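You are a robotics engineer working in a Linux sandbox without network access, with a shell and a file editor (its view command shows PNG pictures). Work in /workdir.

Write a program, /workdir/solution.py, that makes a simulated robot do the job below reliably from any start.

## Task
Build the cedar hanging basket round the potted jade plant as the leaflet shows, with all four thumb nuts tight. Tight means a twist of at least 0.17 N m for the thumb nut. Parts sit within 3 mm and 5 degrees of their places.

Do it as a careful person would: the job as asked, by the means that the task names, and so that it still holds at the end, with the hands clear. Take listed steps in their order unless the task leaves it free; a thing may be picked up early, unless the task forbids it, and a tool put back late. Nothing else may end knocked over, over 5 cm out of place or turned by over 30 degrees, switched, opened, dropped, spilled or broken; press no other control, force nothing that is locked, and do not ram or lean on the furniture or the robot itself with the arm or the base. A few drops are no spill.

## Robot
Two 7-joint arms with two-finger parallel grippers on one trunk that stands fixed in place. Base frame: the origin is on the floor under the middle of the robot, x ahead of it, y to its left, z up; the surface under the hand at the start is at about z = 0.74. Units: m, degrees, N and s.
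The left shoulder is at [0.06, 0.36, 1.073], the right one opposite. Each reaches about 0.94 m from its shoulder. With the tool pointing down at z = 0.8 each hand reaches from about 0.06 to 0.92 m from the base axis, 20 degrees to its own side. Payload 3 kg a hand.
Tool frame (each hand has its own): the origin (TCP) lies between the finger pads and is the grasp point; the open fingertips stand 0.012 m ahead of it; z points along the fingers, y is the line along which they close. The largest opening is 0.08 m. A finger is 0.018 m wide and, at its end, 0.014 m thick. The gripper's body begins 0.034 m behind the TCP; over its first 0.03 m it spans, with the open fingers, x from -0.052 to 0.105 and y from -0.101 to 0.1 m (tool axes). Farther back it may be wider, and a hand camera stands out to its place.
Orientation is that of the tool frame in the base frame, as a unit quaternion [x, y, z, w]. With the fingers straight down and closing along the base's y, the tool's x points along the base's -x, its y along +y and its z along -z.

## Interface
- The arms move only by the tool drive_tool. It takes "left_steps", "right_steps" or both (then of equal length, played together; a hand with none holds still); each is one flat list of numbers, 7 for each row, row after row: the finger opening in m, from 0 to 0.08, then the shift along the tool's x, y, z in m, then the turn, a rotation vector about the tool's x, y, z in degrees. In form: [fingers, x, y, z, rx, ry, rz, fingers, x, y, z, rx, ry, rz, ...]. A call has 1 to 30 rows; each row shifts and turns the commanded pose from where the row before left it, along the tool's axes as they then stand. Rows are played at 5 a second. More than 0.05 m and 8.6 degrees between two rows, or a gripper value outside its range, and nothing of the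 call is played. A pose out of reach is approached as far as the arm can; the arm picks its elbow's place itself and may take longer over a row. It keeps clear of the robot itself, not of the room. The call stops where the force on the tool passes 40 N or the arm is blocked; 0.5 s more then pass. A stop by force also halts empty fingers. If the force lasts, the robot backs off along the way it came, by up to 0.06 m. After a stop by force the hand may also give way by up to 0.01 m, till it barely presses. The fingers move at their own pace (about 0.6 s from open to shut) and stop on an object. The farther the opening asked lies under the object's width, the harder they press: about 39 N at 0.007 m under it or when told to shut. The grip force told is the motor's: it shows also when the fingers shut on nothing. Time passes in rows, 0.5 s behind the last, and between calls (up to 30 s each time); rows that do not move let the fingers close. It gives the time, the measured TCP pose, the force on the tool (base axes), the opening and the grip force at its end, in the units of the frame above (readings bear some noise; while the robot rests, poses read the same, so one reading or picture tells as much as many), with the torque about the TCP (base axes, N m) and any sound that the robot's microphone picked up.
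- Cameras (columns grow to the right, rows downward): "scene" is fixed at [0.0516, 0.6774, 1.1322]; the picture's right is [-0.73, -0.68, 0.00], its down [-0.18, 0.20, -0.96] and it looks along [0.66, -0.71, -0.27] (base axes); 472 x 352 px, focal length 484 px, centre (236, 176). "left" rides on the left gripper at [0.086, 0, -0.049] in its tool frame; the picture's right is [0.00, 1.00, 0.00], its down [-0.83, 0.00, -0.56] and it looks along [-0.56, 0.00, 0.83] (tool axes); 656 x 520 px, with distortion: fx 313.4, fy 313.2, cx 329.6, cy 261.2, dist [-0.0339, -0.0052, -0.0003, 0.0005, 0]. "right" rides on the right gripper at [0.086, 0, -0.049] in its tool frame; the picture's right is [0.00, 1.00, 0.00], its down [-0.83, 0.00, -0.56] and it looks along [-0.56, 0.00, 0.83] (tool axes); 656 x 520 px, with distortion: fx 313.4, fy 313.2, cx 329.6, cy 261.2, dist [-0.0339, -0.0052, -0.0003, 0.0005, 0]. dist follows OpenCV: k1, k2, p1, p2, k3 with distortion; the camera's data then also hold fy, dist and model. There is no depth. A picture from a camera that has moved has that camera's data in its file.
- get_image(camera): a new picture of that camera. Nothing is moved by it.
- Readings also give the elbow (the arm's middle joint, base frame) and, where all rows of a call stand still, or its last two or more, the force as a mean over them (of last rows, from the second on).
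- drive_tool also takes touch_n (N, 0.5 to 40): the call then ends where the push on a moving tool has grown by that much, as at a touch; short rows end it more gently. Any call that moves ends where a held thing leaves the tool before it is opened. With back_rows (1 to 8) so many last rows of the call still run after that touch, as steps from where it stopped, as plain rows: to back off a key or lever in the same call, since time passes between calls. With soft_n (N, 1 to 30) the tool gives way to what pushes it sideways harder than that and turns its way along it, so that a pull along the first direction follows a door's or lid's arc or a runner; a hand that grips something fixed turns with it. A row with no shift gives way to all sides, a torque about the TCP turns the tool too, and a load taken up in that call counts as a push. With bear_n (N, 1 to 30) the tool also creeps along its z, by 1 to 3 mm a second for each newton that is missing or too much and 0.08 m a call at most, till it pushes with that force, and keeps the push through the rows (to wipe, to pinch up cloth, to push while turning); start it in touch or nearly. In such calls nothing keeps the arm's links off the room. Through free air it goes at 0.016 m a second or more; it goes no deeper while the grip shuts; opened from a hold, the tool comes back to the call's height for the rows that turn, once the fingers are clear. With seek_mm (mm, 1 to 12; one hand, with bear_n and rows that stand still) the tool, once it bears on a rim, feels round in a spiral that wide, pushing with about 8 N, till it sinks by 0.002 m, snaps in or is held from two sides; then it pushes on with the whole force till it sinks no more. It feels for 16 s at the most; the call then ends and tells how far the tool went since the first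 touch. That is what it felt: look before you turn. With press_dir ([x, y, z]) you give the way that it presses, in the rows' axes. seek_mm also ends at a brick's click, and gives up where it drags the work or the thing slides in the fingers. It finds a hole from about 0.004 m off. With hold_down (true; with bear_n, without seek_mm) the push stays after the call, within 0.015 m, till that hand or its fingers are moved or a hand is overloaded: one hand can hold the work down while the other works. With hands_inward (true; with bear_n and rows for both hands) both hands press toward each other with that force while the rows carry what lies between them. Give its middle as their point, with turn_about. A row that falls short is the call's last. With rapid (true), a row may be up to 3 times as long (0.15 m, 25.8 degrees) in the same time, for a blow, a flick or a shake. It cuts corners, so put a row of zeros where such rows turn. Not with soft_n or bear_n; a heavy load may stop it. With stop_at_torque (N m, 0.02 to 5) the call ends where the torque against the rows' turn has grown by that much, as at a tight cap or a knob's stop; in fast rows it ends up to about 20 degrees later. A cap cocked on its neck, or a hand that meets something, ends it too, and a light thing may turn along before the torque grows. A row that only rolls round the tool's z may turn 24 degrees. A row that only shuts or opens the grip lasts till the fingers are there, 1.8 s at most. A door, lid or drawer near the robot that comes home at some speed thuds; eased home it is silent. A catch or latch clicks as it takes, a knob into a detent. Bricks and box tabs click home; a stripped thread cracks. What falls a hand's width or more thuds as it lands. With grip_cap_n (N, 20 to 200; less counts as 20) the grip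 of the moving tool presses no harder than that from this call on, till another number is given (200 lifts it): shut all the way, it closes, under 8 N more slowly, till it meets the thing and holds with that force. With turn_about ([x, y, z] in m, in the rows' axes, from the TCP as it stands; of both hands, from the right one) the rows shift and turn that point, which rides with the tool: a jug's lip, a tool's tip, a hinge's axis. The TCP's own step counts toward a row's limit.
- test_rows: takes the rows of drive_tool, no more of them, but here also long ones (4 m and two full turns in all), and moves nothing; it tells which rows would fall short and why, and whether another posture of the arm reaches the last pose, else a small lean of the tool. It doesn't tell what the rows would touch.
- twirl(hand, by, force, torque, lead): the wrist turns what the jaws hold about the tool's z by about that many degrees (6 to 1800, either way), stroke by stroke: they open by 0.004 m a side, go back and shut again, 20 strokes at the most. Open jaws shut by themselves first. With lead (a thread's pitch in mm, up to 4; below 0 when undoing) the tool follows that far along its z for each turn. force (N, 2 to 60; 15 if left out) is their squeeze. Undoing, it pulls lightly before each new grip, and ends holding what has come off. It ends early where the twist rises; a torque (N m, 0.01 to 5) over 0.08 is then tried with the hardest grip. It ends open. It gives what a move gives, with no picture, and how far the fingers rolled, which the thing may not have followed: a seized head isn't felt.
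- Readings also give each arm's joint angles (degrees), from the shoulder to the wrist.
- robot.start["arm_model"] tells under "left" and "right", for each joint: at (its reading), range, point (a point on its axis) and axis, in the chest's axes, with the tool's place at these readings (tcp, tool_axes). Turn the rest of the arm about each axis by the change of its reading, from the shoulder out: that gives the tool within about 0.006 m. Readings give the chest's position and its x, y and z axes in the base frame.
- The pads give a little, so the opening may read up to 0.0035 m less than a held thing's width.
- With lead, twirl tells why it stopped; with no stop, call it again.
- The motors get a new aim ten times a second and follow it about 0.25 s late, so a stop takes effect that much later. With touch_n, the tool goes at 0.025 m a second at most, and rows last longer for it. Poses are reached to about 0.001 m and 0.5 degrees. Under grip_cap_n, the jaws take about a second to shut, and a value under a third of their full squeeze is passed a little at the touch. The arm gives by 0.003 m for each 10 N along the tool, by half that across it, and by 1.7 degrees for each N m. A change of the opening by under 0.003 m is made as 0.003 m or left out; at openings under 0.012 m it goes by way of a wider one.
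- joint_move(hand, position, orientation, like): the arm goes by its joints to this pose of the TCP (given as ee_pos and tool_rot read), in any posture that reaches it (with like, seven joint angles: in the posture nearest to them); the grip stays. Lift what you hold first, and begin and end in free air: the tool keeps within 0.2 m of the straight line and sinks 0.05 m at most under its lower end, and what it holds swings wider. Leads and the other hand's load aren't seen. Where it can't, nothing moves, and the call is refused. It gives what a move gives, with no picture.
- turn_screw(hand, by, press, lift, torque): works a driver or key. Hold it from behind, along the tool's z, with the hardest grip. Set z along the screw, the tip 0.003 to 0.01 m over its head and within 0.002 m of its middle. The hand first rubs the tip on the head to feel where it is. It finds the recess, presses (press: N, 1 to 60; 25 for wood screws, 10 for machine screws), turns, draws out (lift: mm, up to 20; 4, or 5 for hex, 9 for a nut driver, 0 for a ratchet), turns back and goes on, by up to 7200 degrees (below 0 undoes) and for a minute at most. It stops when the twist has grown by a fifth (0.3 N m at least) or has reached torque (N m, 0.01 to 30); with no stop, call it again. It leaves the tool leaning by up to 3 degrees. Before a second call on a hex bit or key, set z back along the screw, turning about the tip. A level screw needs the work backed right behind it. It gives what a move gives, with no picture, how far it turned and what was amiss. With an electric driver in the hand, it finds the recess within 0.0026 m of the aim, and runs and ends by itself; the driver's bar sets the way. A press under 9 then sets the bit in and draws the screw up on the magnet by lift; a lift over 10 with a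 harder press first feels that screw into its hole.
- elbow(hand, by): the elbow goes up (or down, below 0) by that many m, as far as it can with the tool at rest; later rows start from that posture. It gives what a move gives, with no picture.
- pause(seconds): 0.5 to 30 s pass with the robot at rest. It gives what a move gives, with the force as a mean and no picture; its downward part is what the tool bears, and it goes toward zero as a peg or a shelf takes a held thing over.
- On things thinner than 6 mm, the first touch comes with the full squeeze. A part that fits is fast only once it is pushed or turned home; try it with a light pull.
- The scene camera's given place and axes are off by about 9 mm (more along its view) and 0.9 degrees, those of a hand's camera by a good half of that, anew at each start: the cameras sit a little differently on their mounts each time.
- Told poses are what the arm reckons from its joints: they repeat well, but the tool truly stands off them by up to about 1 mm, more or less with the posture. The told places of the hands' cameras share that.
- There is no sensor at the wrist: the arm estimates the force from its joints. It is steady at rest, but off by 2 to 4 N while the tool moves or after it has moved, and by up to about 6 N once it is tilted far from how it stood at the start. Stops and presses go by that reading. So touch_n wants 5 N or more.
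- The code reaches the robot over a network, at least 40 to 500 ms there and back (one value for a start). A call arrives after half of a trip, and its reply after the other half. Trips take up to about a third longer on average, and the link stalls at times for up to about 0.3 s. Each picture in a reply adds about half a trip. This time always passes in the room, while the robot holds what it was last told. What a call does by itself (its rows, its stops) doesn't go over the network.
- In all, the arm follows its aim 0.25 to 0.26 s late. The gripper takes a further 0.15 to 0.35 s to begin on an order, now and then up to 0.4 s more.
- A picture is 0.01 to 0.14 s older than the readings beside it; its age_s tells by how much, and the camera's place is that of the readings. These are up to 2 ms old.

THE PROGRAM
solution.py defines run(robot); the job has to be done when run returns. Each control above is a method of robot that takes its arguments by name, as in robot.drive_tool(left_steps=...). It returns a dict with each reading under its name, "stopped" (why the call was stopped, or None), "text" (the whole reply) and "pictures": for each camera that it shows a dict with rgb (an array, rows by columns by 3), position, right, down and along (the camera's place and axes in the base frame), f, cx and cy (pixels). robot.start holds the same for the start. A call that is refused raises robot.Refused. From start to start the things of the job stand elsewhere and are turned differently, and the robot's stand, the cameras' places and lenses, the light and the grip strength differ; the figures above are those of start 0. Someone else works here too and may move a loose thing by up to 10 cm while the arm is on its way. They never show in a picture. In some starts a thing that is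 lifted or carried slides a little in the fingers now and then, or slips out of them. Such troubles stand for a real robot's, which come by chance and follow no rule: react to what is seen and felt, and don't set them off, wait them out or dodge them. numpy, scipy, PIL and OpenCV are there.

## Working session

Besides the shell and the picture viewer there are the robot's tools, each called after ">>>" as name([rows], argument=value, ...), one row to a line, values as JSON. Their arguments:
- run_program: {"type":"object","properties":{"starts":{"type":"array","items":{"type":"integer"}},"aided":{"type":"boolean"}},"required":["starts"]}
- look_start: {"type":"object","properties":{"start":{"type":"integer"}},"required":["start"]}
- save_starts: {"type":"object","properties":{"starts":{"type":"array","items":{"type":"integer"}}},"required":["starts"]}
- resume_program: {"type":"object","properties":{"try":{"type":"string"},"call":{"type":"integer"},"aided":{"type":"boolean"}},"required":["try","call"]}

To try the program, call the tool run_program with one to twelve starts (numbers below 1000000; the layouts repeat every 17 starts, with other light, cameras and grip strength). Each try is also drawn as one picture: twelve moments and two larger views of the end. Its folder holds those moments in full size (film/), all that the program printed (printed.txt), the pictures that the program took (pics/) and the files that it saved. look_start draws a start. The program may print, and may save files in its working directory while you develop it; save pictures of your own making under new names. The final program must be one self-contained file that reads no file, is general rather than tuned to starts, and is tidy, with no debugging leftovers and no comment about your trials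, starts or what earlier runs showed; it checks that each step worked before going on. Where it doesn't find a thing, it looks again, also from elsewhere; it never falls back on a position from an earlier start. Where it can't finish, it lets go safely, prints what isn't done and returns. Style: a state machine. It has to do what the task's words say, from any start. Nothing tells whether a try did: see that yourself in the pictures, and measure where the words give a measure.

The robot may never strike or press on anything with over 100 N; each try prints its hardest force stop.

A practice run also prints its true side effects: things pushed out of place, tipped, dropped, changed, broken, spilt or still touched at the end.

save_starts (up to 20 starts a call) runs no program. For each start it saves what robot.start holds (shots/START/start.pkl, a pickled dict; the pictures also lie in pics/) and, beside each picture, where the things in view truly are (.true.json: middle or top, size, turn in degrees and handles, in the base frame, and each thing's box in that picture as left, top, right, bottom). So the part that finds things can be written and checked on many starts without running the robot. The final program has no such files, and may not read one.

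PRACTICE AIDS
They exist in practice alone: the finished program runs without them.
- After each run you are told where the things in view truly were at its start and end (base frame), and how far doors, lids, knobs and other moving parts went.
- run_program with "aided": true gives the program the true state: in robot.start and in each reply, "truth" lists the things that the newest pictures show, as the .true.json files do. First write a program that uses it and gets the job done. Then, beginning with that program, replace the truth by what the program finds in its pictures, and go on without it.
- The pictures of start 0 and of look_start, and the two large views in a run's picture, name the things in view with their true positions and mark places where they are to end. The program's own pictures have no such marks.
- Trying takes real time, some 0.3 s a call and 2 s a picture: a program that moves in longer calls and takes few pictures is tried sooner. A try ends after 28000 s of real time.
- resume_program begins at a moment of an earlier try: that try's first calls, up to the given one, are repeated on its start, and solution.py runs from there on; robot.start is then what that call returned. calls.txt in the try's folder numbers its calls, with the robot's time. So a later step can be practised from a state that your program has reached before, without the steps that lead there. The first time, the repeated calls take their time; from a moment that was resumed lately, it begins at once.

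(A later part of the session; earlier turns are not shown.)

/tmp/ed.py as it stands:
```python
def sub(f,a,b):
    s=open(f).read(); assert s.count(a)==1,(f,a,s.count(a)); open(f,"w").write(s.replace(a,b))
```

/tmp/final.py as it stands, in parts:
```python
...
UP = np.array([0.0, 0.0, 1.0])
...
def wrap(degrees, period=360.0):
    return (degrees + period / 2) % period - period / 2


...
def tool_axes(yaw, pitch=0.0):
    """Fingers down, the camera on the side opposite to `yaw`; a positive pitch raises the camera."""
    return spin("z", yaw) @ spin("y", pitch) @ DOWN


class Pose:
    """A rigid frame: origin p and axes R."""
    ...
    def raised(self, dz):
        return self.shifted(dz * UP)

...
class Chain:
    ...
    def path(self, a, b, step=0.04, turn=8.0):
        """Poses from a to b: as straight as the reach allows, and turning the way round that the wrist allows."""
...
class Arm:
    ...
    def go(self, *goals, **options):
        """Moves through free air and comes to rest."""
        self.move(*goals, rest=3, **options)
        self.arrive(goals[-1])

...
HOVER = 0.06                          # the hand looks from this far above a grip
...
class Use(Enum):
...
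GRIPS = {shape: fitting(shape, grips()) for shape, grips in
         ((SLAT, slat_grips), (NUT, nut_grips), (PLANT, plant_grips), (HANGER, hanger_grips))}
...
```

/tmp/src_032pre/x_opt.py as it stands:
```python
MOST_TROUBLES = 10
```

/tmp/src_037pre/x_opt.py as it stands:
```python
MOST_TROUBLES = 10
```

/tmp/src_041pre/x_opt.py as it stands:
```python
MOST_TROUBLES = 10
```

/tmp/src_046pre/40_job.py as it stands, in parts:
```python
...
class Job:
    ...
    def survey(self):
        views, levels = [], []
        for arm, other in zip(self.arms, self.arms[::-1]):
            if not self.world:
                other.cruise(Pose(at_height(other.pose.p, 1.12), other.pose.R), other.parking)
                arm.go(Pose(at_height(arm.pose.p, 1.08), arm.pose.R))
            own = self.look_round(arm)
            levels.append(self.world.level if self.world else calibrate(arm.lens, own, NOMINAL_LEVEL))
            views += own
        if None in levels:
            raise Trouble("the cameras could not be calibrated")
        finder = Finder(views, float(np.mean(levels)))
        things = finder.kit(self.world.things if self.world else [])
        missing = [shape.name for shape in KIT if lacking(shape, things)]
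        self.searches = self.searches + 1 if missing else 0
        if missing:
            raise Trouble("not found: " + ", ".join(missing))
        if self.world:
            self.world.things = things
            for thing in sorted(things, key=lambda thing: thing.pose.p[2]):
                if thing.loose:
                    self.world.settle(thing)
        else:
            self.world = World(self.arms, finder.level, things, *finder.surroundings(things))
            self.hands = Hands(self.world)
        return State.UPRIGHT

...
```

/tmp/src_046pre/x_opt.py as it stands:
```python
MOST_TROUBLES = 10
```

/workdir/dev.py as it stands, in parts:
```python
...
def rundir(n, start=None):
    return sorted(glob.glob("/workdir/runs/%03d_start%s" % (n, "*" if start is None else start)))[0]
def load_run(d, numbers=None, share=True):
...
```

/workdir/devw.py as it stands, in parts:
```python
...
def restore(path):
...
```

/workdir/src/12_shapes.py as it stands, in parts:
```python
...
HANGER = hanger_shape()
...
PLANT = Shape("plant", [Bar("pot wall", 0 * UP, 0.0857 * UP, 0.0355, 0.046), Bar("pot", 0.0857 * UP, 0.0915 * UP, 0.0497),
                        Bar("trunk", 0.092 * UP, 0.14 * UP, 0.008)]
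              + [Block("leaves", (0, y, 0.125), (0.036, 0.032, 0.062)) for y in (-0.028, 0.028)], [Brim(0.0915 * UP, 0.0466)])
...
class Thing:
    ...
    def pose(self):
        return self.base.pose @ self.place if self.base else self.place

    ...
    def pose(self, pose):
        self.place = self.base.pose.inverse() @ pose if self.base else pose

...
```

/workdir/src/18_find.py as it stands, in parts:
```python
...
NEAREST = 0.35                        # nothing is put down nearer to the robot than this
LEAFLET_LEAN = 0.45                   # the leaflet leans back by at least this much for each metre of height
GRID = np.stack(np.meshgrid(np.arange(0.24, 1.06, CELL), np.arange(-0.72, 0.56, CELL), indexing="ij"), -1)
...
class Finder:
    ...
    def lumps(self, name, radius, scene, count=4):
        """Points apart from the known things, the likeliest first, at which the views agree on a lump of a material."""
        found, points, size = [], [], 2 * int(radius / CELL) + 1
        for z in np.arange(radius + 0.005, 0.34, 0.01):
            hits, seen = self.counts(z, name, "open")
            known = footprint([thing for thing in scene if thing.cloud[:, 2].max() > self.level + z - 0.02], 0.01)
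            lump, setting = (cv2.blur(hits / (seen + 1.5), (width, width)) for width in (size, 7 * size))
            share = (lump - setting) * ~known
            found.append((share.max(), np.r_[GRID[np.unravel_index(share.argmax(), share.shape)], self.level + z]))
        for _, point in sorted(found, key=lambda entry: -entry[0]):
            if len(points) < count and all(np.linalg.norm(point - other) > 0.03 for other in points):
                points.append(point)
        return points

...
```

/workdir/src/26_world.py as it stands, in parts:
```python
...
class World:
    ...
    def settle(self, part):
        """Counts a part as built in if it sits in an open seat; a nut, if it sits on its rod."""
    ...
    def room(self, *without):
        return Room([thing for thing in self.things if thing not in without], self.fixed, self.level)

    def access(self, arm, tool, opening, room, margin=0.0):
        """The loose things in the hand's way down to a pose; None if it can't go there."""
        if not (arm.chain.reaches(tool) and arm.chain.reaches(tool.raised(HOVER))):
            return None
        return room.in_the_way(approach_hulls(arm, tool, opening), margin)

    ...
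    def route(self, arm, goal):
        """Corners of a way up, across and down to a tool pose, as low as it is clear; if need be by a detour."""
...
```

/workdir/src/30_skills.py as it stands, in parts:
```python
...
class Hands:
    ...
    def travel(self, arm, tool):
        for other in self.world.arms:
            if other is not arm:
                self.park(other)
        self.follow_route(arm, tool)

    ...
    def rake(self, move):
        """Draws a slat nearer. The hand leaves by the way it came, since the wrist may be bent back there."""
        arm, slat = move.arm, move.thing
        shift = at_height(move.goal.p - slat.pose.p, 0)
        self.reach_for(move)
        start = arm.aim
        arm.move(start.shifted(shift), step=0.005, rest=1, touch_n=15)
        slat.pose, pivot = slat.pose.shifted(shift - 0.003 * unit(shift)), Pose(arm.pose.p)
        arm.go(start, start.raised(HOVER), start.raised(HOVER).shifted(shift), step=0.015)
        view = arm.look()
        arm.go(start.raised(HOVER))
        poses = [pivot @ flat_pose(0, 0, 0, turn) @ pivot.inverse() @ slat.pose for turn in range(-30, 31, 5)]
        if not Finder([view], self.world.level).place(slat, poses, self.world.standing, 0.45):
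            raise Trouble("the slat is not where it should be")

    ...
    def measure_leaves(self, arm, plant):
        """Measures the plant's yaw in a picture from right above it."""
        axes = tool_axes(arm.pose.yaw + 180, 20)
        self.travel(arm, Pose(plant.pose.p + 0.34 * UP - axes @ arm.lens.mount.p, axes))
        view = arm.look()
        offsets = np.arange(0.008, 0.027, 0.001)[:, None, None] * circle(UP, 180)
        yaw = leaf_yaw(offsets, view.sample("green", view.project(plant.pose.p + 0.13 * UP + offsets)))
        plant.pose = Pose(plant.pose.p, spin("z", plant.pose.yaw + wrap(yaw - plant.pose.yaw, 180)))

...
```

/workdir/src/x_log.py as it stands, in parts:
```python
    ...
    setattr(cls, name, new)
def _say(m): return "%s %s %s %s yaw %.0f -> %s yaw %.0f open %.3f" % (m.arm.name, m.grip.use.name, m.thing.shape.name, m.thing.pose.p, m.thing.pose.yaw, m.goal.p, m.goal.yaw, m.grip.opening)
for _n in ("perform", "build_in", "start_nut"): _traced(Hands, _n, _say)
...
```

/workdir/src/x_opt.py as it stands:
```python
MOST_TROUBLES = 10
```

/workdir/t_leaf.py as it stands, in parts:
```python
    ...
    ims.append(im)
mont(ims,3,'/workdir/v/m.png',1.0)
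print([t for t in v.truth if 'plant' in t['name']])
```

```bash
cd /workdir; python3 - <<'E'
import sys; sys.path.insert(0,'/tmp')
from ed import sub
sub('src/18_find.py','''            share = (lump - setting) * ~known
''','''            share = (lump - setting) * (~known & (GRID[..., 0] < FARTHEST))
''')
sub('src/18_find.py','''LEAFLET_LEAN =''','''FARTHEST = 0.93                       # no hand gets at what has fallen farther out
LEAFLET_LEAN =''')
sub('src/30_skills.py','''        axes = tool_axes(arm.pose.yaw + 180, 20)
        self.travel(arm, Pose(plant.pose.p + 0.34 * UP - axes @ arm.lens.mount.p, axes))
''','''        ways = [tool_axes(arm.pose.yaw + 180 + turn, 20) for turn in sorted(range(-180, 180, 20), key=abs)]
        tools = [Pose(plant.pose.p + 0.34 * UP - axes @ arm.lens.mount.p, axes) for axes in ways]
        self.travel(arm, next(filter(arm.chain.reaches, tools), tools[0]))
''')
sub('src/30_skills.py','''            arm.go(start.raised(HOVER))
            arm.go(start, step=0.01)
''','''            self.travel(arm, start.raised(HOVER))
            arm.go(start, step=0.01)
''')
sub('src/40_job.py','''                if thing.loose:
                    self.world.settle(thing)
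''','''                if thing.loose and thing.shape is not PLANT:      # these views tell the plant's yaw too roughly
                    self.world.settle(thing)
''')
E
cat > /tmp/t9.py <<'E'
import sys; sys.path.insert(0,'/workdir')
from devw import *
import glob
n=0
for f in ['046_start3010/s0464.pkl','046_start3011/s0482.pkl']+[sorted(glob.glob('/workdir/runs/037_start%d/s*.pkl'%s))[-1][14:] for s in (2043,2044,2046,2047)]:
    W=restore('/workdir/runs/'+f); W.things=[t for t in W.things if t.shape is not HANGER]
    plant=next(t for t in W.things if t.shape is PLANT)
    for arm in W.arms:
        for g in GRIPS[PLANT]:
            if g.use is not Use.BUILD: continue
            start=plant.pose@g.pose
            if W.access(arm,start,g.opening,W.room(plant))!=[]: continue
            arm.pose=arm.aim=start.raised(HOVER); arm.opening=arm.width=g.opening
            ways = [tool_axes(arm.pose.yaw + 180 + turn, 20) for turn in sorted(range(-180, 180, 20), key=abs)]
            tools = [Pose(plant.pose.p + 0.34 * UP - axes @ arm.lens.mount.p, axes) for axes in ways]
            t=next(filter(arm.chain.reaches, tools), tools[0])
            try:
                r=W.route(arm,t); arm.pose=arm.aim=t; r2=W.route(arm,start.raised(HOVER)); msg=(len(r),len(r2),[round(c.p[2],3) for c in r+r2])
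            except Trouble as e: msg=e
            print(f,arm.name,'yaw %.0f'%wrap(start.yaw+180),'view',tools.index(t),'%.0f'%wrap(t.yaw+180),msg)
E
python3 /tmp/t9.py
```

```text
046_start3010/s0464.pkl left yaw -5 view 4 35 (3, 3, [np.float64(0.942), np.float64(1.016), np.float64(1.016), np.float64(1.016), np.float64(0.942), np.float64(0.942)])
046_start3010/s0464.pkl left yaw 175 view 0 175 (3, 3, [np.float64(0.942), np.float64(1.016), np.float64(1.016), np.float64(1.016), np.float64(0.942), np.float64(0.942)])
046_start3010/s0464.pkl right yaw -5 view 0 -5 (3, 3, [np.float64(0.942), np.float64(1.017), np.float64(1.017), np.float64(1.017), np.float64(0.942), np.float64(0.942)])
046_start3010/s0464.pkl right yaw 175 view 0 175 (3, 3, [np.float64(0.942), np.float64(1.017), np.float64(1.017), np.float64(1.017), np.float64(0.942), np.float64(0.942)])
046_start3011/s0482.pkl left yaw 1 view 4 41 (3, 3, [np.float64(0.941), np.float64(1.015), np.float64(1.015), np.float64(1.015), np.float64(0.941), np.float64(0.941)])
046_start3011/s0482.pkl left yaw -179 view 0 -179 (3, 3, [np.float64(0.941), np.float64(1.015), np.float64(1.015), np.float64(1.015), np.float64(0.941), np.float64(0.941)])
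046_start3011/s0482.pkl right yaw 1 view 0 1 (3, 3, [np.float64(0.941), np.float64(1.016), np.float64(1.016), np.float64(1.016), np.float64(0.941), np.float64(0.941)])
046_start3011/s0482.pkl right yaw -179 view 0 -179 (3, 3, [np.float64(0.941), np.float64(1.016), np.float64(1.016), np.float64(1.016), np.float64(0.941), np.float64(0.941)])
037_start2043/s0727.pkl left yaw -11 view 4 29 (3, 3, [np.float64(0.94), np.float64(1.015), np.float64(1.015), np.float64(1.015), np.float64(0.94), np.float64(0.94)])
037_start2043/s0727.pkl left yaw 169 view 0 169 (3, 3, [np.float64(0.94), np.float64(1.015), np.float64(1.015), np.float64(1.015), np.float64(0.94), np.float64(0.94)])
037_start2043/s0727.pkl right yaw -11 view 0 -11 (3, 3, [np.float64(0.94), np.float64(1.016), np.float64(1.016), np.float64(1.016), np.float64(0.94), np.float64(0.94)])
037_start2043/s0727.pkl right yaw 169 view 0 169 (3, 3, [np.float64(0.94), np.float64(1.016), np.float64(1.016), np.float64(1.016), np.float64(0.94), np.float64(0.94)])
037_start2044/s0694.pkl left yaw 1 view 2 21 (3, 3, [np.float64(0.939), np.float64(1.014), np.float64(1.014), np.float64(1.014), np.float64(0.939), np.float64(0.939)])
037_start2044/s0694.pkl left yaw -179 view 0 -179 (3, 3, [np.float64(0.939), np.float64(1.014), np.float64(1.014), np.float64(1.014), np.float64(0.939), np.float64(0.939)])
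037_start2044/s0694.pkl right yaw 1 view 0 1 (3, 3, [np.float64(0.939), np.float64(1.014), np.float64(1.014), np.float64(1.014), np.float64(0.939), np.float64(0.939)])
037_start2044/s0694.pkl right yaw -179 view 0 -179 (3, 3, [np.float64(0.939), np.float64(1.014), np.float64(1.014), np.float64(1.014), np.float64(0.939), np.float64(0.939)])
037_start2046/s0691.pkl left yaw -1 view 2 19 (3, 3, [np.float64(0.94), np.float64(1.015), np.float64(1.015), np.float64(1.015), np.float64(0.94), np.float64(0.94)])
037_start2046/s0691.pkl left yaw 179 view 0 179 (3, 3, [np.float64(0.94), np.float64(1.015), np.float64(1.015), np.float64(1.015), np.float64(0.94), np.float64(0.94)])
037_start2046/s0691.pkl right yaw -1 view 0 -1 (3, 3, [np.float64(0.94), np.float64(1.016), np.float64(1.016), np.float64(1.016), np.float64(0.94), np.float64(0.94)])
037_start2046/s0691.pkl right yaw 179 view 0 179 (3, 3, [np.float64(0.94), np.float64(1.016), np.float64(1.016), np.float64(1.016), np.float64(0.94), np.float64(0.94)])
037_start2047/s0735.pkl left yaw 1 view 2 21 (3, 3, [np.float64(0.942), np.float64(1.016), np.float64(1.016), np.float64(1.016), np.float64(0.942), np.float64(0.942)])
037_start2047/s0735.pkl left yaw -179 view 0 -179 (3, 3, [np.float64(0.942), np.float64(1.016), np.float64(1.016), np.float64(1.016), np.float64(0.942), np.float64(0.942)])
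037_start2047/s0735.pkl right yaw 1 view 0 1 (3, 3, [np.float64(0.942), np.float64(1.017), np.float64(1.017), np.float64(1.017), np.float64(0.942), np.float64(0.942)])
037_start2047/s0735.pkl right yaw -179 view 0 -179 (3, 3, [np.float64(0.942), np.float64(1.017), np.float64(1.017), np.float64(1.017), np.float64(0.942), np.float64(0.942)])
```

```bash
cd /workdir; cat src/[0-9]*.py > /tmp/final.py; awk 'length>130{print FILENAME": "FNR": "length}' src/[0-9]*.py; ./mk.sh src/x_opt.py; cp -r src /tmp/src_047pre; df -h /workdir | tail -1; du -sh runs
```

```text
/dev/vda        252G   12G   70G  15% /
11G	runs
```

>>> run_program(starts=[4006,4007,4008,4009,4010,4011,4012,4013,4014,4017])

```text
start 4006: the program ran to its end; ended at 1906 s after 776 calls; force stops 0; side effects: none; picture: runs/047_start4006/film.png
truly, at the start (base frame, m): basket floor middle [0.755, -0.106, 0.793], turned -86.0 degrees; cedar slat middle [0.462, -0.009, 0.75], turned 143.0 degrees; cedar slat middle [0.604, 0.043, 0.75], turned -84.0 degrees; cedar slat middle [0.674, 0.186, 0.75], turned 81.0 degrees; cedar slat middle [0.731, 0.135, 0.75], turned -88.0 degrees; cedar slat middle [0.79, 0.117, 0.75], turned -94.0 degrees; cedar slat middle [0.836, 0.177, 0.75], turned -90.0 degrees; potted jade plant middle [0.573, -0.301, 0.818], turned -99.0 degrees; basket hanger middle [0.8, -0.458, 0.862], turned -79.0 degrees; thumb nut middle [0.546, 0.158, 0.748], turned 52.0 degrees; thumb nut middle [0.48, -0.121, 0.748], turned 146.0 degrees; thumb nut middle [0.568, -0.134, 0.748], turned -169.0 degrees; thumb nut middle [0.598, -0.404, 0.748], turned -161.0 degrees; young elephant ear middle [0.59, 0.461, 0.872], turned 0.0 degrees; young money tree middle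 [0.705, 0.46, 0.856], turned 0.0 degrees; nursery pack middle [0.705, 0.47, 0.777], turned -90.0 degrees
truly, at the end (base frame, m): basket floor middle [0.552, -0.054, 0.793], turned -100.0 degrees; cedar slat middle [0.473, -0.039, 0.782], turned 80.0 degrees; cedar slat middle [0.567, 0.024, 0.802], turned -10.0 degrees; cedar slat middle [0.63, -0.069, 0.782], turned 80.0 degrees; cedar slat middle [0.631, -0.068, 0.822], turned -100.0 degrees; cedar slat middle [0.538, -0.132, 0.802], turned -11.0 degrees; cedar slat middle [0.474, -0.04, 0.822], turned -100.0 degrees; potted jade plant middle [0.553, -0.054, 0.83], turned -100.0 degrees; basket hanger middle [0.552, -0.055, 0.953], turned -100.0 degrees; thumb nut middle [0.645, 0.011, 0.843], turned 17.0 degrees; thumb nut middle [0.616, -0.147, 0.843], turned 114.0 degrees; thumb nut middle [0.487, 0.039, 0.843], turned 170.0 degrees; thumb nut middle [0.459, -0.118, 0.843], turned 179.0 degrees; moss pole middle [0.645, 0.588, 0.857], turned -90.0 degrees; young elephant ear middle [0.59, 0.461, 0.872], turned 0.0 degrees; young money tree middle [0.705, 0.46, 0.856], turned 0.0 degrees
Trouble (stack the slats): the hand met something on its way to the slat

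start 4007: the program ran to its end; ended at 2023 s after 721 calls; force stops 0; side effects: none; picture: runs/047_start4007/film.png
truly, at the start (base frame, m): basket floor middle [0.75, -0.13, 0.793], turned -90.0 degrees; cedar slat middle [0.592, 0.176, 0.75], turned -89.0 degrees; cedar slat middle [0.46, 0.184, 0.75], turned -62.0 degrees; cedar slat middle [0.594, 0.016, 0.75], turned -2.0 degrees; cedar slat middle [0.73, 0.148, 0.75], turned -81.0 degrees; cedar slat middle [0.794, 0.133, 0.75], turned -89.0 degrees; cedar slat middle [0.849, 0.168, 0.75], turned -84.0 degrees; potted jade plant middle [0.536, -0.237, 0.818], turned -34.0 degrees; basket hanger middle [0.752, -0.417, 0.862], turned 9.0 degrees; thumb nut middle [0.675, 0.202, 0.748], turned 10.0 degrees; thumb nut middle [0.6, -0.052, 0.748], turned -22.0 degrees; thumb nut middle [0.43, -0.304, 0.748], turned 157.0 degrees; thumb nut middle [0.797, -0.274, 0.748], turned 30.0 degrees; young elephant ear middle [0.59, 0.461, 0.872], turned 0.0 degrees; young money tree middle [0.705, 0.46, 0.856], turned 0.0 degrees; nursery pack middle [0.705, 0.47, 0.777], turned -90.0 degrees
truly, at the end (base frame, m): basket floor middle [0.528, -0.139, 0.793], turned -100.0 degrees; cedar slat middle [0.542, -0.06, 0.802], turned -10.0 degrees; cedar slat middle [0.606, -0.153, 0.782], turned -100.0 degrees; cedar slat middle [0.449, -0.125, 0.782], turned -100.0 degrees; cedar slat middle [0.514, -0.218, 0.802], turned 170.0 degrees; cedar slat middle [0.449, -0.125, 0.822], turned -100.0 degrees; cedar slat middle [0.606, -0.152, 0.822], turned 80.0 degrees; potted jade plant middle [0.527, -0.138, 0.83], turned -101.0 degrees; basket hanger middle [0.527, -0.14, 0.953], turned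 80.0 degrees; thumb nut middle [0.462, -0.046, 0.843], turned -38.0 degrees; thumb nut middle [0.62, -0.073, 0.843], turned -57.0 degrees; thumb nut middle [0.593, -0.231, 0.843], turned 139.0 degrees; thumb nut middle [0.435, -0.204, 0.843], turned -9.0 degrees; moss pole middle [0.645, 0.588, 0.857], turned -90.0 degrees; watering stake middle [0.585, 0.588, 0.808], turned -90.0 degrees; young elephant ear middle [0.59, 0.461, 0.872], turned 0.0 degrees

start 4008: the program ran to its end; ended at 1999 s after 812 calls; force stops 0; side effects: none; picture: runs/047_start4008/film.png
truly, at the start (base frame, m): basket floor middle [0.724, -0.098, 0.793], turned 88.0 degrees; cedar slat middle [0.461, 0.159, 0.75], turned -138.0 degrees; cedar slat middle [0.617, 0.169, 0.75], turned -94.0 degrees; cedar slat middle [0.675, 0.21, 0.75], turned -100.0 degrees; cedar slat middle [0.743, 0.158, 0.75], turned -90.0 degrees; cedar slat middle [0.791, 0.129, 0.75], turned -87.0 degrees; cedar slat middle [0.843, 0.122, 0.75], turned -90.0 degrees; potted jade plant middle [0.489, -0.395, 0.818], turned -113.0 degrees; basket hanger middle [0.746, -0.452, 0.862], turned 90.0 degrees; thumb nut middle [0.575, -0.104, 0.748], turned 52.0 degrees; thumb nut middle [0.447, -0.023, 0.748], turned -161.0 degrees; thumb nut middle [0.514, -0.158, 0.748], turned -90.0 degrees; thumb nut middle [0.652, -0.241, 0.748], turned 134.0 degrees; young elephant ear middle [0.59, 0.461, 0.872], turned 0.0 degrees; young money tree middle [0.705, 0.46, 0.856], turned 0.0 degrees; nursery pack middle [0.705, 0.47, 0.777], turned -90.0 degrees
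truly, at the end (base frame, m): basket floor middle [0.528, -0.079, 0.793], turned 84.0 degrees; cedar slat middle [0.449, -0.071, 0.782], turned -96.0 degrees; cedar slat middle [0.608, -0.087, 0.782], turned -96.0 degrees; cedar slat middle [0.536, 0.001, 0.802], turned 174.0 degrees; cedar slat middle [0.52, -0.158, 0.802], turned 174.0 degrees; cedar slat middle [0.609, -0.087, 0.822], turned -96.0 degrees; cedar slat middle [0.448, -0.071, 0.822], turned -96.0 degrees; potted jade plant middle [0.53, -0.078, 0.83], turned -96.0 degrees; basket hanger middle [0.529, -0.08, 0.953], turned 84.0 degrees; thumb nut middle [0.616, -0.007, 0.843], turned -8.0 degrees; thumb nut middle [0.457, 0.009, 0.843], turned -166.0 degrees; thumb nut middle [0.441, -0.15, 0.843], turned -148.0 degrees; thumb nut middle [0.6, -0.166, 0.843], turned 89.0 degrees; young elephant ear middle [0.59, 0.461, 0.872], turned 0.0 degrees; young money tree middle [0.705, 0.46, 0.856], turned 0.0 degrees; cane block middle [0.615, 0.588, 0.759], turned -90.0 degrees
Trouble (stack the slats): the left hand was stopped: stopped in row 8 (left hand): the held thing left the tool; the commanded pose is now the measured one
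Trouble (turn fallen parts the right way up): the slat lies otherwise than was thought

start 4009: the program ran to its end; ended at 1984 s after 842 calls; force stops 0; side effects: none; picture: runs/047_start4009/film.png
truly, at the start (base frame, m): basket floor middle [0.737, -0.085, 0.793], turned -88.0 degrees; cedar slat middle [0.42, 0.218, 0.75], turned -137.0 degrees; cedar slat middle [0.598, 0.003, 0.75], turned 91.0 degrees; cedar slat middle [0.681, 0.156, 0.75], turned -88.0 degrees; cedar slat middle [0.726, 0.22, 0.75], turned -89.0 degrees; cedar slat middle [0.778, 0.145, 0.75], turned -95.0 degrees; cedar slat middle [0.848, 0.143, 0.75], turned -87.0 degrees; potted jade plant middle [0.491, -0.201, 0.818], turned 76.0 degrees; basket hanger middle [0.768, -0.384, 0.862], turned -128.0 degrees; thumb nut middle [0.538, -0.062, 0.748], turned -152.0 degrees; thumb nut middle [0.502, -0.003, 0.748], turned 31.0 degrees; thumb nut middle [0.461, 0.06, 0.748], turned -80.0 degrees; thumb nut middle [0.454, 0.003, 0.748], turned 167.0 degrees; young elephant ear middle [0.59, 0.511, 0.872], turned 0.0 degrees; young money tree middle [0.705, 0.51, 0.856], turned 0.0 degrees; nursery pack middle [0.705, 0.52, 0.777], turned -90.0 degrees
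truly, at the end (base frame, m): basket floor middle [0.547, -0.098, 0.793], turned -92.0 degrees; cedar slat middle [0.55, -0.018, 0.802], turned 178.0 degrees; cedar slat middle [0.467, -0.096, 0.782], turned 88.0 degrees; cedar slat middle [0.628, -0.1, 0.782], turned -92.0 degrees; cedar slat middle [0.545, -0.178, 0.802], turned 178.0 degrees; cedar slat middle [0.468, -0.096, 0.822], turned -92.0 degrees; cedar slat middle [0.628, -0.101, 0.822], turned -92.0 degrees; potted jade plant middle [0.546, -0.097, 0.83], turned 88.0 degrees; basket hanger middle [0.548, -0.099, 0.953], turned -92.0 degrees; thumb nut middle [0.625, -0.18, 0.843], turned 170.0 degrees; thumb nut middle [0.63, -0.02, 0.843], turned -74.0 degrees; thumb nut middle [0.47, -0.015, 0.843], turned -73.0 degrees; thumb nut middle [0.465, -0.175, 0.843], turned 177.0 degrees; young elephant ear middle [0.59, 0.511, 0.872], turned 0.0 degrees; young money tree middle [0.705, 0.51, 0.856], turned 0.0 degrees; nursery pack middle [0.705, 0.52, 0.777], turned -90.0 degrees
Trouble (bring the basket's floor within reach): the left hand was stopped: stopped in row 6 (left hand): the held thing left the tool; the commanded pose is now the measured one
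Trouble (put the nuts on and tighten them): the left hand was stopped: stopped in row 6 (left hand): the held thing left the tool; the commanded pose is now the measured one

start 4010: the program ran to its end; ended at 2479 s after 878 calls; force stops 0; side effects: none; picture: runs/047_start4010/film.png
truly, at the start (base frame, m): basket floor middle [0.8, -0.18, 0.793], turned -90.0 degrees; cedar slat middle [0.619, 0.099, 0.75], turned -98.0 degrees; cedar slat middle [0.711, 0.087, 0.75], turned -87.0 degrees; cedar slat middle [0.483, -0.029, 0.75], turned 136.0 degrees; cedar slat middle [0.772, 0.119, 0.75], turned -92.0 degrees; cedar slat middle [0.836, 0.089, 0.75], turned -95.0 degrees; cedar slat middle [0.886, 0.085, 0.75], turned -91.0 degrees; potted jade plant middle [0.521, -0.238, 0.818], turned -47.0 degrees; basket hanger middle [0.792, -0.499, 0.862], turned 103.0 degrees; thumb nut middle [0.642, -0.129, 0.748], turned 27.0 degrees; thumb nut middle [0.696, -0.345, 0.748], turned 121.0 degrees; thumb nut middle [0.597, -0.393, 0.748], turned 103.0 degrees; thumb nut middle [0.635, -0.253, 0.748], turned -3.0 degrees; young elephant ear middle [0.64, 0.411, 0.872], turned 0.0 degrees; young money tree middle [0.755, 0.41, 0.856], turned 0.0 degrees; nursery pack middle [0.755, 0.42, 0.777], turned -90.0 degrees
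truly, at the end (base frame, m): basket floor middle [0.544, 0.001, 0.793], turned -95.0 degrees; cedar slat middle [0.55, 0.08, 0.802], turned 175.0 degrees; cedar slat middle [0.623, -0.006, 0.782], turned -95.0 degrees; cedar slat middle [0.464, 0.007, 0.782], turned 85.0 degrees; cedar slat middle [0.537, -0.079, 0.802], turned 175.0 degrees; cedar slat middle [0.623, -0.006, 0.822], turned -95.0 degrees; cedar slat middle [0.464, 0.007, 0.822], turned -95.0 degrees; potted jade plant middle [0.543, 0.0, 0.83], turned -94.0 degrees; basket hanger middle [0.543, 0.0, 0.953], turned 85.0 degrees; thumb nut middle [0.63, 0.074, 0.843], turned -40.0 degrees; thumb nut middle [0.47, 0.087, 0.843], turned 57.0 degrees; thumb nut middle [0.457, -0.072, 0.843], turned 81.0 degrees; thumb nut middle [0.617, -0.086, 0.843], turned -44.0 degrees; moss pole middle [0.695, 0.538, 0.857], turned -90.0 degrees; watering stake middle [0.635, 0.538, 0.808], turned -90.0 degrees; young elephant ear middle [0.64, 0.411, 0.872], turned 0.0 degrees
Trouble (put the nuts on and tighten them): the nut is not where it should be

start 4011: the program ran to its end; ended at 2193 s after 814 calls; force stops 0; side effects: none; picture: runs/047_start4011/film.png
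truly, at the start (base frame, m): basket floor middle [0.756, -0.065, 0.793], turned -87.0 degrees; cedar slat middle [0.472, 0.238, 0.75], turned 38.0 degrees; cedar slat middle [0.621, 0.198, 0.75], turned -85.0 degrees; cedar slat middle [0.681, 0.212, 0.75], turned -96.0 degrees; cedar slat middle [0.731, 0.185, 0.75], turned -88.0 degrees; cedar slat middle [0.77, 0.294, 0.75], turned 92.0 degrees; cedar slat middle [0.844, 0.191, 0.75], turned -82.0 degrees; potted jade plant middle [0.46, -0.141, 0.818], turned -51.0 degrees; basket hanger middle [0.783, -0.342, 0.862], turned -176.0 degrees; thumb nut middle [0.596, -0.03, 0.748], turned 135.0 degrees; thumb nut middle [0.617, 0.028, 0.748], turned -106.0 degrees; thumb nut middle [0.524, -0.025, 0.748], turned -17.0 degrees; thumb nut middle [0.544, -0.251, 0.748], turned -113.0 degrees; young elephant ear middle [0.59, 0.511, 0.872], turned 0.0 degrees
truly, at the end (base frame, m): basket floor middle [0.549, -0.06, 0.793], turned -96.0 degrees; cedar slat middle [0.629, -0.07, 0.782], turned 84.0 degrees; cedar slat middle [0.469, -0.052, 0.782], turned -96.0 degrees; cedar slat middle [0.47, -0.052, 0.822], turned -96.0 degrees; cedar slat middle [0.541, -0.14, 0.802], turned 174.0 degrees; cedar slat middle [0.558, 0.019, 0.802], turned 174.0 degrees; cedar slat middle [0.629, -0.069, 0.822], turned -97.0 degrees; potted jade plant middle [0.55, -0.061, 0.83], turned -97.0 degrees; basket hanger middle [0.549, -0.061, 0.953], turned -96.0 degrees; thumb nut middle [0.478, 0.028, 0.843], turned 139.0 degrees; thumb nut middle [0.461, -0.131, 0.843], turned -135.0 degrees; thumb nut middle [0.637, 0.011, 0.843], turned -58.0 degrees; thumb nut middle [0.62, -0.148, 0.843], turned -129.0 degrees; moss pole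 middle [0.645, 0.638, 0.857], turned -90.0 degrees; watering stake middle [0.585, 0.638, 0.808], turned -90.0 degrees; young elephant ear middle [0.59, 0.511, 0.872], turned 0.0 degrees
Trouble (stack the slats): the slat is not where it should be

start 4012: the program ran to its end; ended at 1710 s after 681 calls; force stops 0; side effects: none; picture: runs/047_start4012/film.png
truly, at the start (base frame, m): basket floor middle [0.718, -0.114, 0.793], turned 3.0 degrees; cedar slat middle [0.529, 0.09, 0.75], turned -86.0 degrees; cedar slat middle [0.611, 0.162, 0.75], turned -102.0 degrees; cedar slat middle [0.678, 0.122, 0.75], turned -91.0 degrees; cedar slat middle [0.718, 0.131, 0.75], turned -89.0 degrees; cedar slat middle [0.767, 0.15, 0.75], turned -83.0 degrees; cedar slat middle [0.818, 0.152, 0.75], turned -89.0 degrees; potted jade plant middle [0.654, -0.299, 0.818], turned -93.0 degrees; basket hanger middle [0.881, -0.422, 0.862], turned -178.0 degrees; thumb nut middle [0.456, 0.113, 0.748], turned 46.0 degrees; thumb nut middle [0.582, -0.051, 0.748], turned -173.0 degrees; thumb nut middle [0.525, -0.182, 0.748], turned 112.0 degrees; thumb nut middle [0.536, -0.289, 0.748], turned 25.0 degrees; young elephant ear middle [0.59, 0.461, 0.872], turned 0.0 degrees; young money tree middle [0.705, 0.46, 0.856], turned 0.0 degrees; nursery pack middle [0.705, 0.47, 0.777], turned -90.0 degrees
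truly, at the end (base frame, m): basket floor middle [0.526, -0.1, 0.793], turned 2.0 degrees; cedar slat middle [0.529, -0.18, 0.782], turned -178.0 degrees; cedar slat middle [0.523, -0.021, 0.782], turned -178.0 degrees; cedar slat middle [0.446, -0.103, 0.802], turned -88.0 degrees; cedar slat middle [0.523, -0.02, 0.822], turned -178.0 degrees; cedar slat middle [0.606, -0.098, 0.802], turned -88.0 degrees; cedar slat middle [0.528, -0.18, 0.822], turned -178.0 degrees; potted jade plant middle [0.527, -0.1, 0.83], turned 1.0 degrees; basket hanger middle [0.527, -0.101, 0.953], turned -178.0 degrees; thumb nut middle [0.443, -0.023, 0.843], turned 73.0 degrees; thumb nut middle [0.603, -0.017, 0.843], turned 160.0 degrees; thumb nut middle [0.449, -0.183, 0.843], turned 35.0 degrees; thumb nut middle [0.609, -0.177, 0.843], turned 1.0 degrees; moss pole middle [0.645, 0.588, 0.857], turned -90.0 degrees; watering stake middle [0.585, 0.588, 0.808], turned -90.0 degrees; young elephant ear middle [0.59, 0.461, 0.872], turned 0.0 degrees

start 4013: the program ran to its end; ended at 1845 s after 723 calls; force stops 0; side effects: none; picture: runs/047_start4013/film.png
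truly, at the start (base frame, m): basket floor middle [0.721, -0.158, 0.793], turned -85.0 degrees; cedar slat middle [0.463, 0.208, 0.75], turned 103.0 degrees; cedar slat middle [0.653, 0.098, 0.75], turned 95.0 degrees; cedar slat middle [0.457, -0.036, 0.75], turned 95.0 degrees; cedar slat middle [0.712, 0.135, 0.75], turned -86.0 degrees; cedar slat middle [0.759, 0.108, 0.75], turned 91.0 degrees; cedar slat middle [0.83, 0.167, 0.75], turned -89.0 degrees; potted jade plant middle [0.572, -0.444, 0.818], turned -15.0 degrees; basket hanger middle [0.852, -0.457, 0.862], turned -38.0 degrees; thumb nut middle [0.536, -0.237, 0.748], turned 29.0 degrees; thumb nut middle [0.559, 0.052, 0.748], turned -101.0 degrees; thumb nut middle [0.54, -0.118, 0.748], turned 115.0 degrees; thumb nut middle [0.561, -0.064, 0.748], turned 5.0 degrees; young elephant ear middle [0.59, 0.461, 0.872], turned 0.0 degrees; young money tree middle [0.705, 0.46, 0.856], turned 0.0 degrees; leaflet middle [0.983, 0.017, 0.873], turned -95.0 degrees
truly, at the end (base frame, m): basket floor middle [0.546, -0.137, 0.793], turned -99.0 degrees; cedar slat middle [0.56, -0.059, 0.802], turned 171.0 degrees; cedar slat middle [0.626, -0.15, 0.782], turned 81.0 degrees; cedar slat middle [0.468, -0.124, 0.782], turned 81.0 degrees; cedar slat middle [0.534, -0.215, 0.802], turned 171.0 degrees; cedar slat middle [0.468, -0.124, 0.822], turned 81.0 degrees; cedar slat middle [0.625, -0.15, 0.822], turned -99.0 degrees; potted jade plant middle [0.548, -0.138, 0.83], turned -100.0 degrees; basket hanger middle [0.547, -0.138, 0.953], turned -99.0 degrees; thumb nut middle [0.612, -0.229, 0.843], turned -4.0 degrees; thumb nut middle [0.638, -0.071, 0.843], turned -136.0 degrees; thumb nut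 middle [0.454, -0.203, 0.843], turned 92.0 degrees; thumb nut middle [0.48, -0.045, 0.843], turned -4.0 degrees; moss pole middle [0.645, 0.588, 0.857], turned -90.0 degrees; watering stake middle [0.585, 0.588, 0.808], turned -90.0 degrees; young elephant ear middle [0.59, 0.461, 0.872], turned 0.0 degrees

start 4014: the program ran to its end; ended at 1847 s after 696 calls; force stops 0; side effects: none; picture: runs/047_start4014/film.png
truly, at the start (base frame, m): basket floor middle [0.75, -0.13, 0.793], turned -90.0 degrees; cedar slat middle [0.402, 0.013, 0.75], turned 8.0 degrees; cedar slat middle [0.617, 0.137, 0.75], turned -86.0 degrees; cedar slat middle [0.682, 0.102, 0.75], turned -95.0 degrees; cedar slat middle [0.731, 0.135, 0.75], turned -88.0 degrees; cedar slat middle [0.784, 0.122, 0.75], turned -97.0 degrees; cedar slat middle [0.839, 0.143, 0.75], turned -92.0 degrees; potted jade plant middle [0.606, -0.462, 0.818], turned -125.0 degrees; basket hanger middle [0.894, -0.456, 0.862], turned 18.0 degrees; thumb nut middle [0.597, -0.062, 0.748], turned -79.0 degrees; thumb nut middle [0.74, -0.343, 0.748], turned -21.0 degrees; thumb nut middle [0.622, 0.002, 0.748], turned -3.0 degrees; thumb nut middle [0.77, -0.281, 0.748], turned 43.0 degrees; young elephant ear middle [0.59, 0.461, 0.872], turned 0.0 degrees; young money tree middle [0.705, 0.46, 0.856], turned 0.0 degrees
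truly, at the end (base frame, m): basket floor middle [0.562, -0.136, 0.793], turned -96.0 degrees; cedar slat middle [0.482, -0.128, 0.782], turned 85.0 degrees; cedar slat middle [0.642, -0.144, 0.782], turned -96.0 degrees; cedar slat middle [0.57, -0.057, 0.802], turned 174.0 degrees; cedar slat middle [0.554, -0.216, 0.802], turned 175.0 degrees; cedar slat middle [0.483, -0.129, 0.822], turned -96.0 degrees; cedar slat middle [0.641, -0.144, 0.822], turned -96.0 degrees; potted jade plant middle [0.564, -0.137, 0.83], turned -96.0 degrees; basket hanger middle [0.562, -0.137, 0.953], turned 84.0 degrees; thumb nut middle [0.49, -0.049, 0.843], turned -124.0 degrees; thumb nut middle [0.475, -0.208, 0.843], turned -47.0 degrees; thumb nut middle [0.649, -0.064, 0.843], turned -51.0 degrees; thumb nut middle [0.634, -0.223, 0.843], turned 56.0 degrees; young elephant ear middle [0.59, 0.461, 0.872], turned 0.0 degrees; young money tree middle [0.705, 0.46, 0.856], turned 0.0 degrees; nursery pack middle [0.705, 0.47, 0.777], turned -90.0 degrees

start 4017: the program ran to its end; ended at 2099 s after 797 calls; force stops 0; side effects: none; picture: runs/047_start4017/film.png
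truly, at the start (base frame, m): basket floor middle [0.71, -0.127, 0.793], turned -93.0 degrees; cedar slat middle [0.419, 0.006, 0.75], turned 47.0 degrees; cedar slat middle [0.567, 0.11, 0.75], turned -113.0 degrees; cedar slat middle [0.69, 0.106, 0.75], turned -92.0 degrees; cedar slat middle [0.731, 0.135, 0.75], turned -88.0 degrees; cedar slat middle [0.783, 0.174, 0.75], turned -83.0 degrees; cedar slat middle [0.837, 0.135, 0.75], turned -89.0 degrees; potted jade plant middle [0.579, -0.317, 0.818], turned -100.0 degrees; basket hanger middle [0.709, -0.502, 0.862], turned -88.0 degrees; thumb nut middle [0.542, -0.149, 0.748], turned -171.0 degrees; thumb nut middle [0.449, -0.112, 0.748], turned -143.0 degrees; thumb nut middle [0.692, -0.315, 0.748], turned -162.0 degrees; thumb nut middle [0.574, -0.212, 0.748], turned 18.0 degrees; young elephant ear middle [0.59, 0.461, 0.872], turned 0.0 degrees; young money tree middle [0.705, 0.46, 0.856], turned 0.0 degrees; nursery pack middle [0.705, 0.47, 0.777], turned -90.0 degrees
truly, at the end (base frame, m): basket floor middle [0.568, -0.139, 0.793], turned -99.0 degrees; cedar slat middle [0.49, -0.126, 0.782], turned 81.0 degrees; cedar slat middle [0.648, -0.151, 0.782], turned -99.0 degrees; cedar slat middle [0.556, -0.217, 0.802], turned 171.0 degrees; cedar slat middle [0.49, -0.126, 0.822], turned -99.0 degrees; cedar slat middle [0.581, -0.059, 0.802], turned -9.0 degrees; cedar slat middle [0.647, -0.151, 0.822], turned -99.0 degrees; potted jade plant middle [0.57, -0.139, 0.83], turned -100.0 degrees; basket hanger middle [0.569, -0.139, 0.953], turned -99.0 degrees; thumb nut middle [0.66, -0.072, 0.843], turned 158.0 degrees; thumb nut middle [0.502, -0.047, 0.843], turned 166.0 degrees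; thumb nut middle [0.635, -0.23, 0.843], turned 164.0 degrees; thumb nut middle [0.477, -0.205, 0.843], turned -5.0 degrees; young elephant ear middle [0.59, 0.461, 0.872], turned 0.0 degrees
Trouble (bring the basket's floor within reach): the nut is not where it should be
```

```bash
cd /workdir; ls runs/047_start4008 | grep -v pkl; ls runs/047_start4008/pics | tail -5; ls runs/047_start4008/film | tail -30
```

```text
calls.txt
film
film.png
log.txt
pics
printed.txt
solution.py
860_right.png
868_left.json
868_left.png
875_right.json
875_right.png
00_0s.png
01_48s.png
02_116s.png
03_184s.png
04_296s.png
05_453s.png
06_733s.png
07_909s.png
08_1123s.png
09_1387s.png
10_1710s.png
11_1999s.png
```

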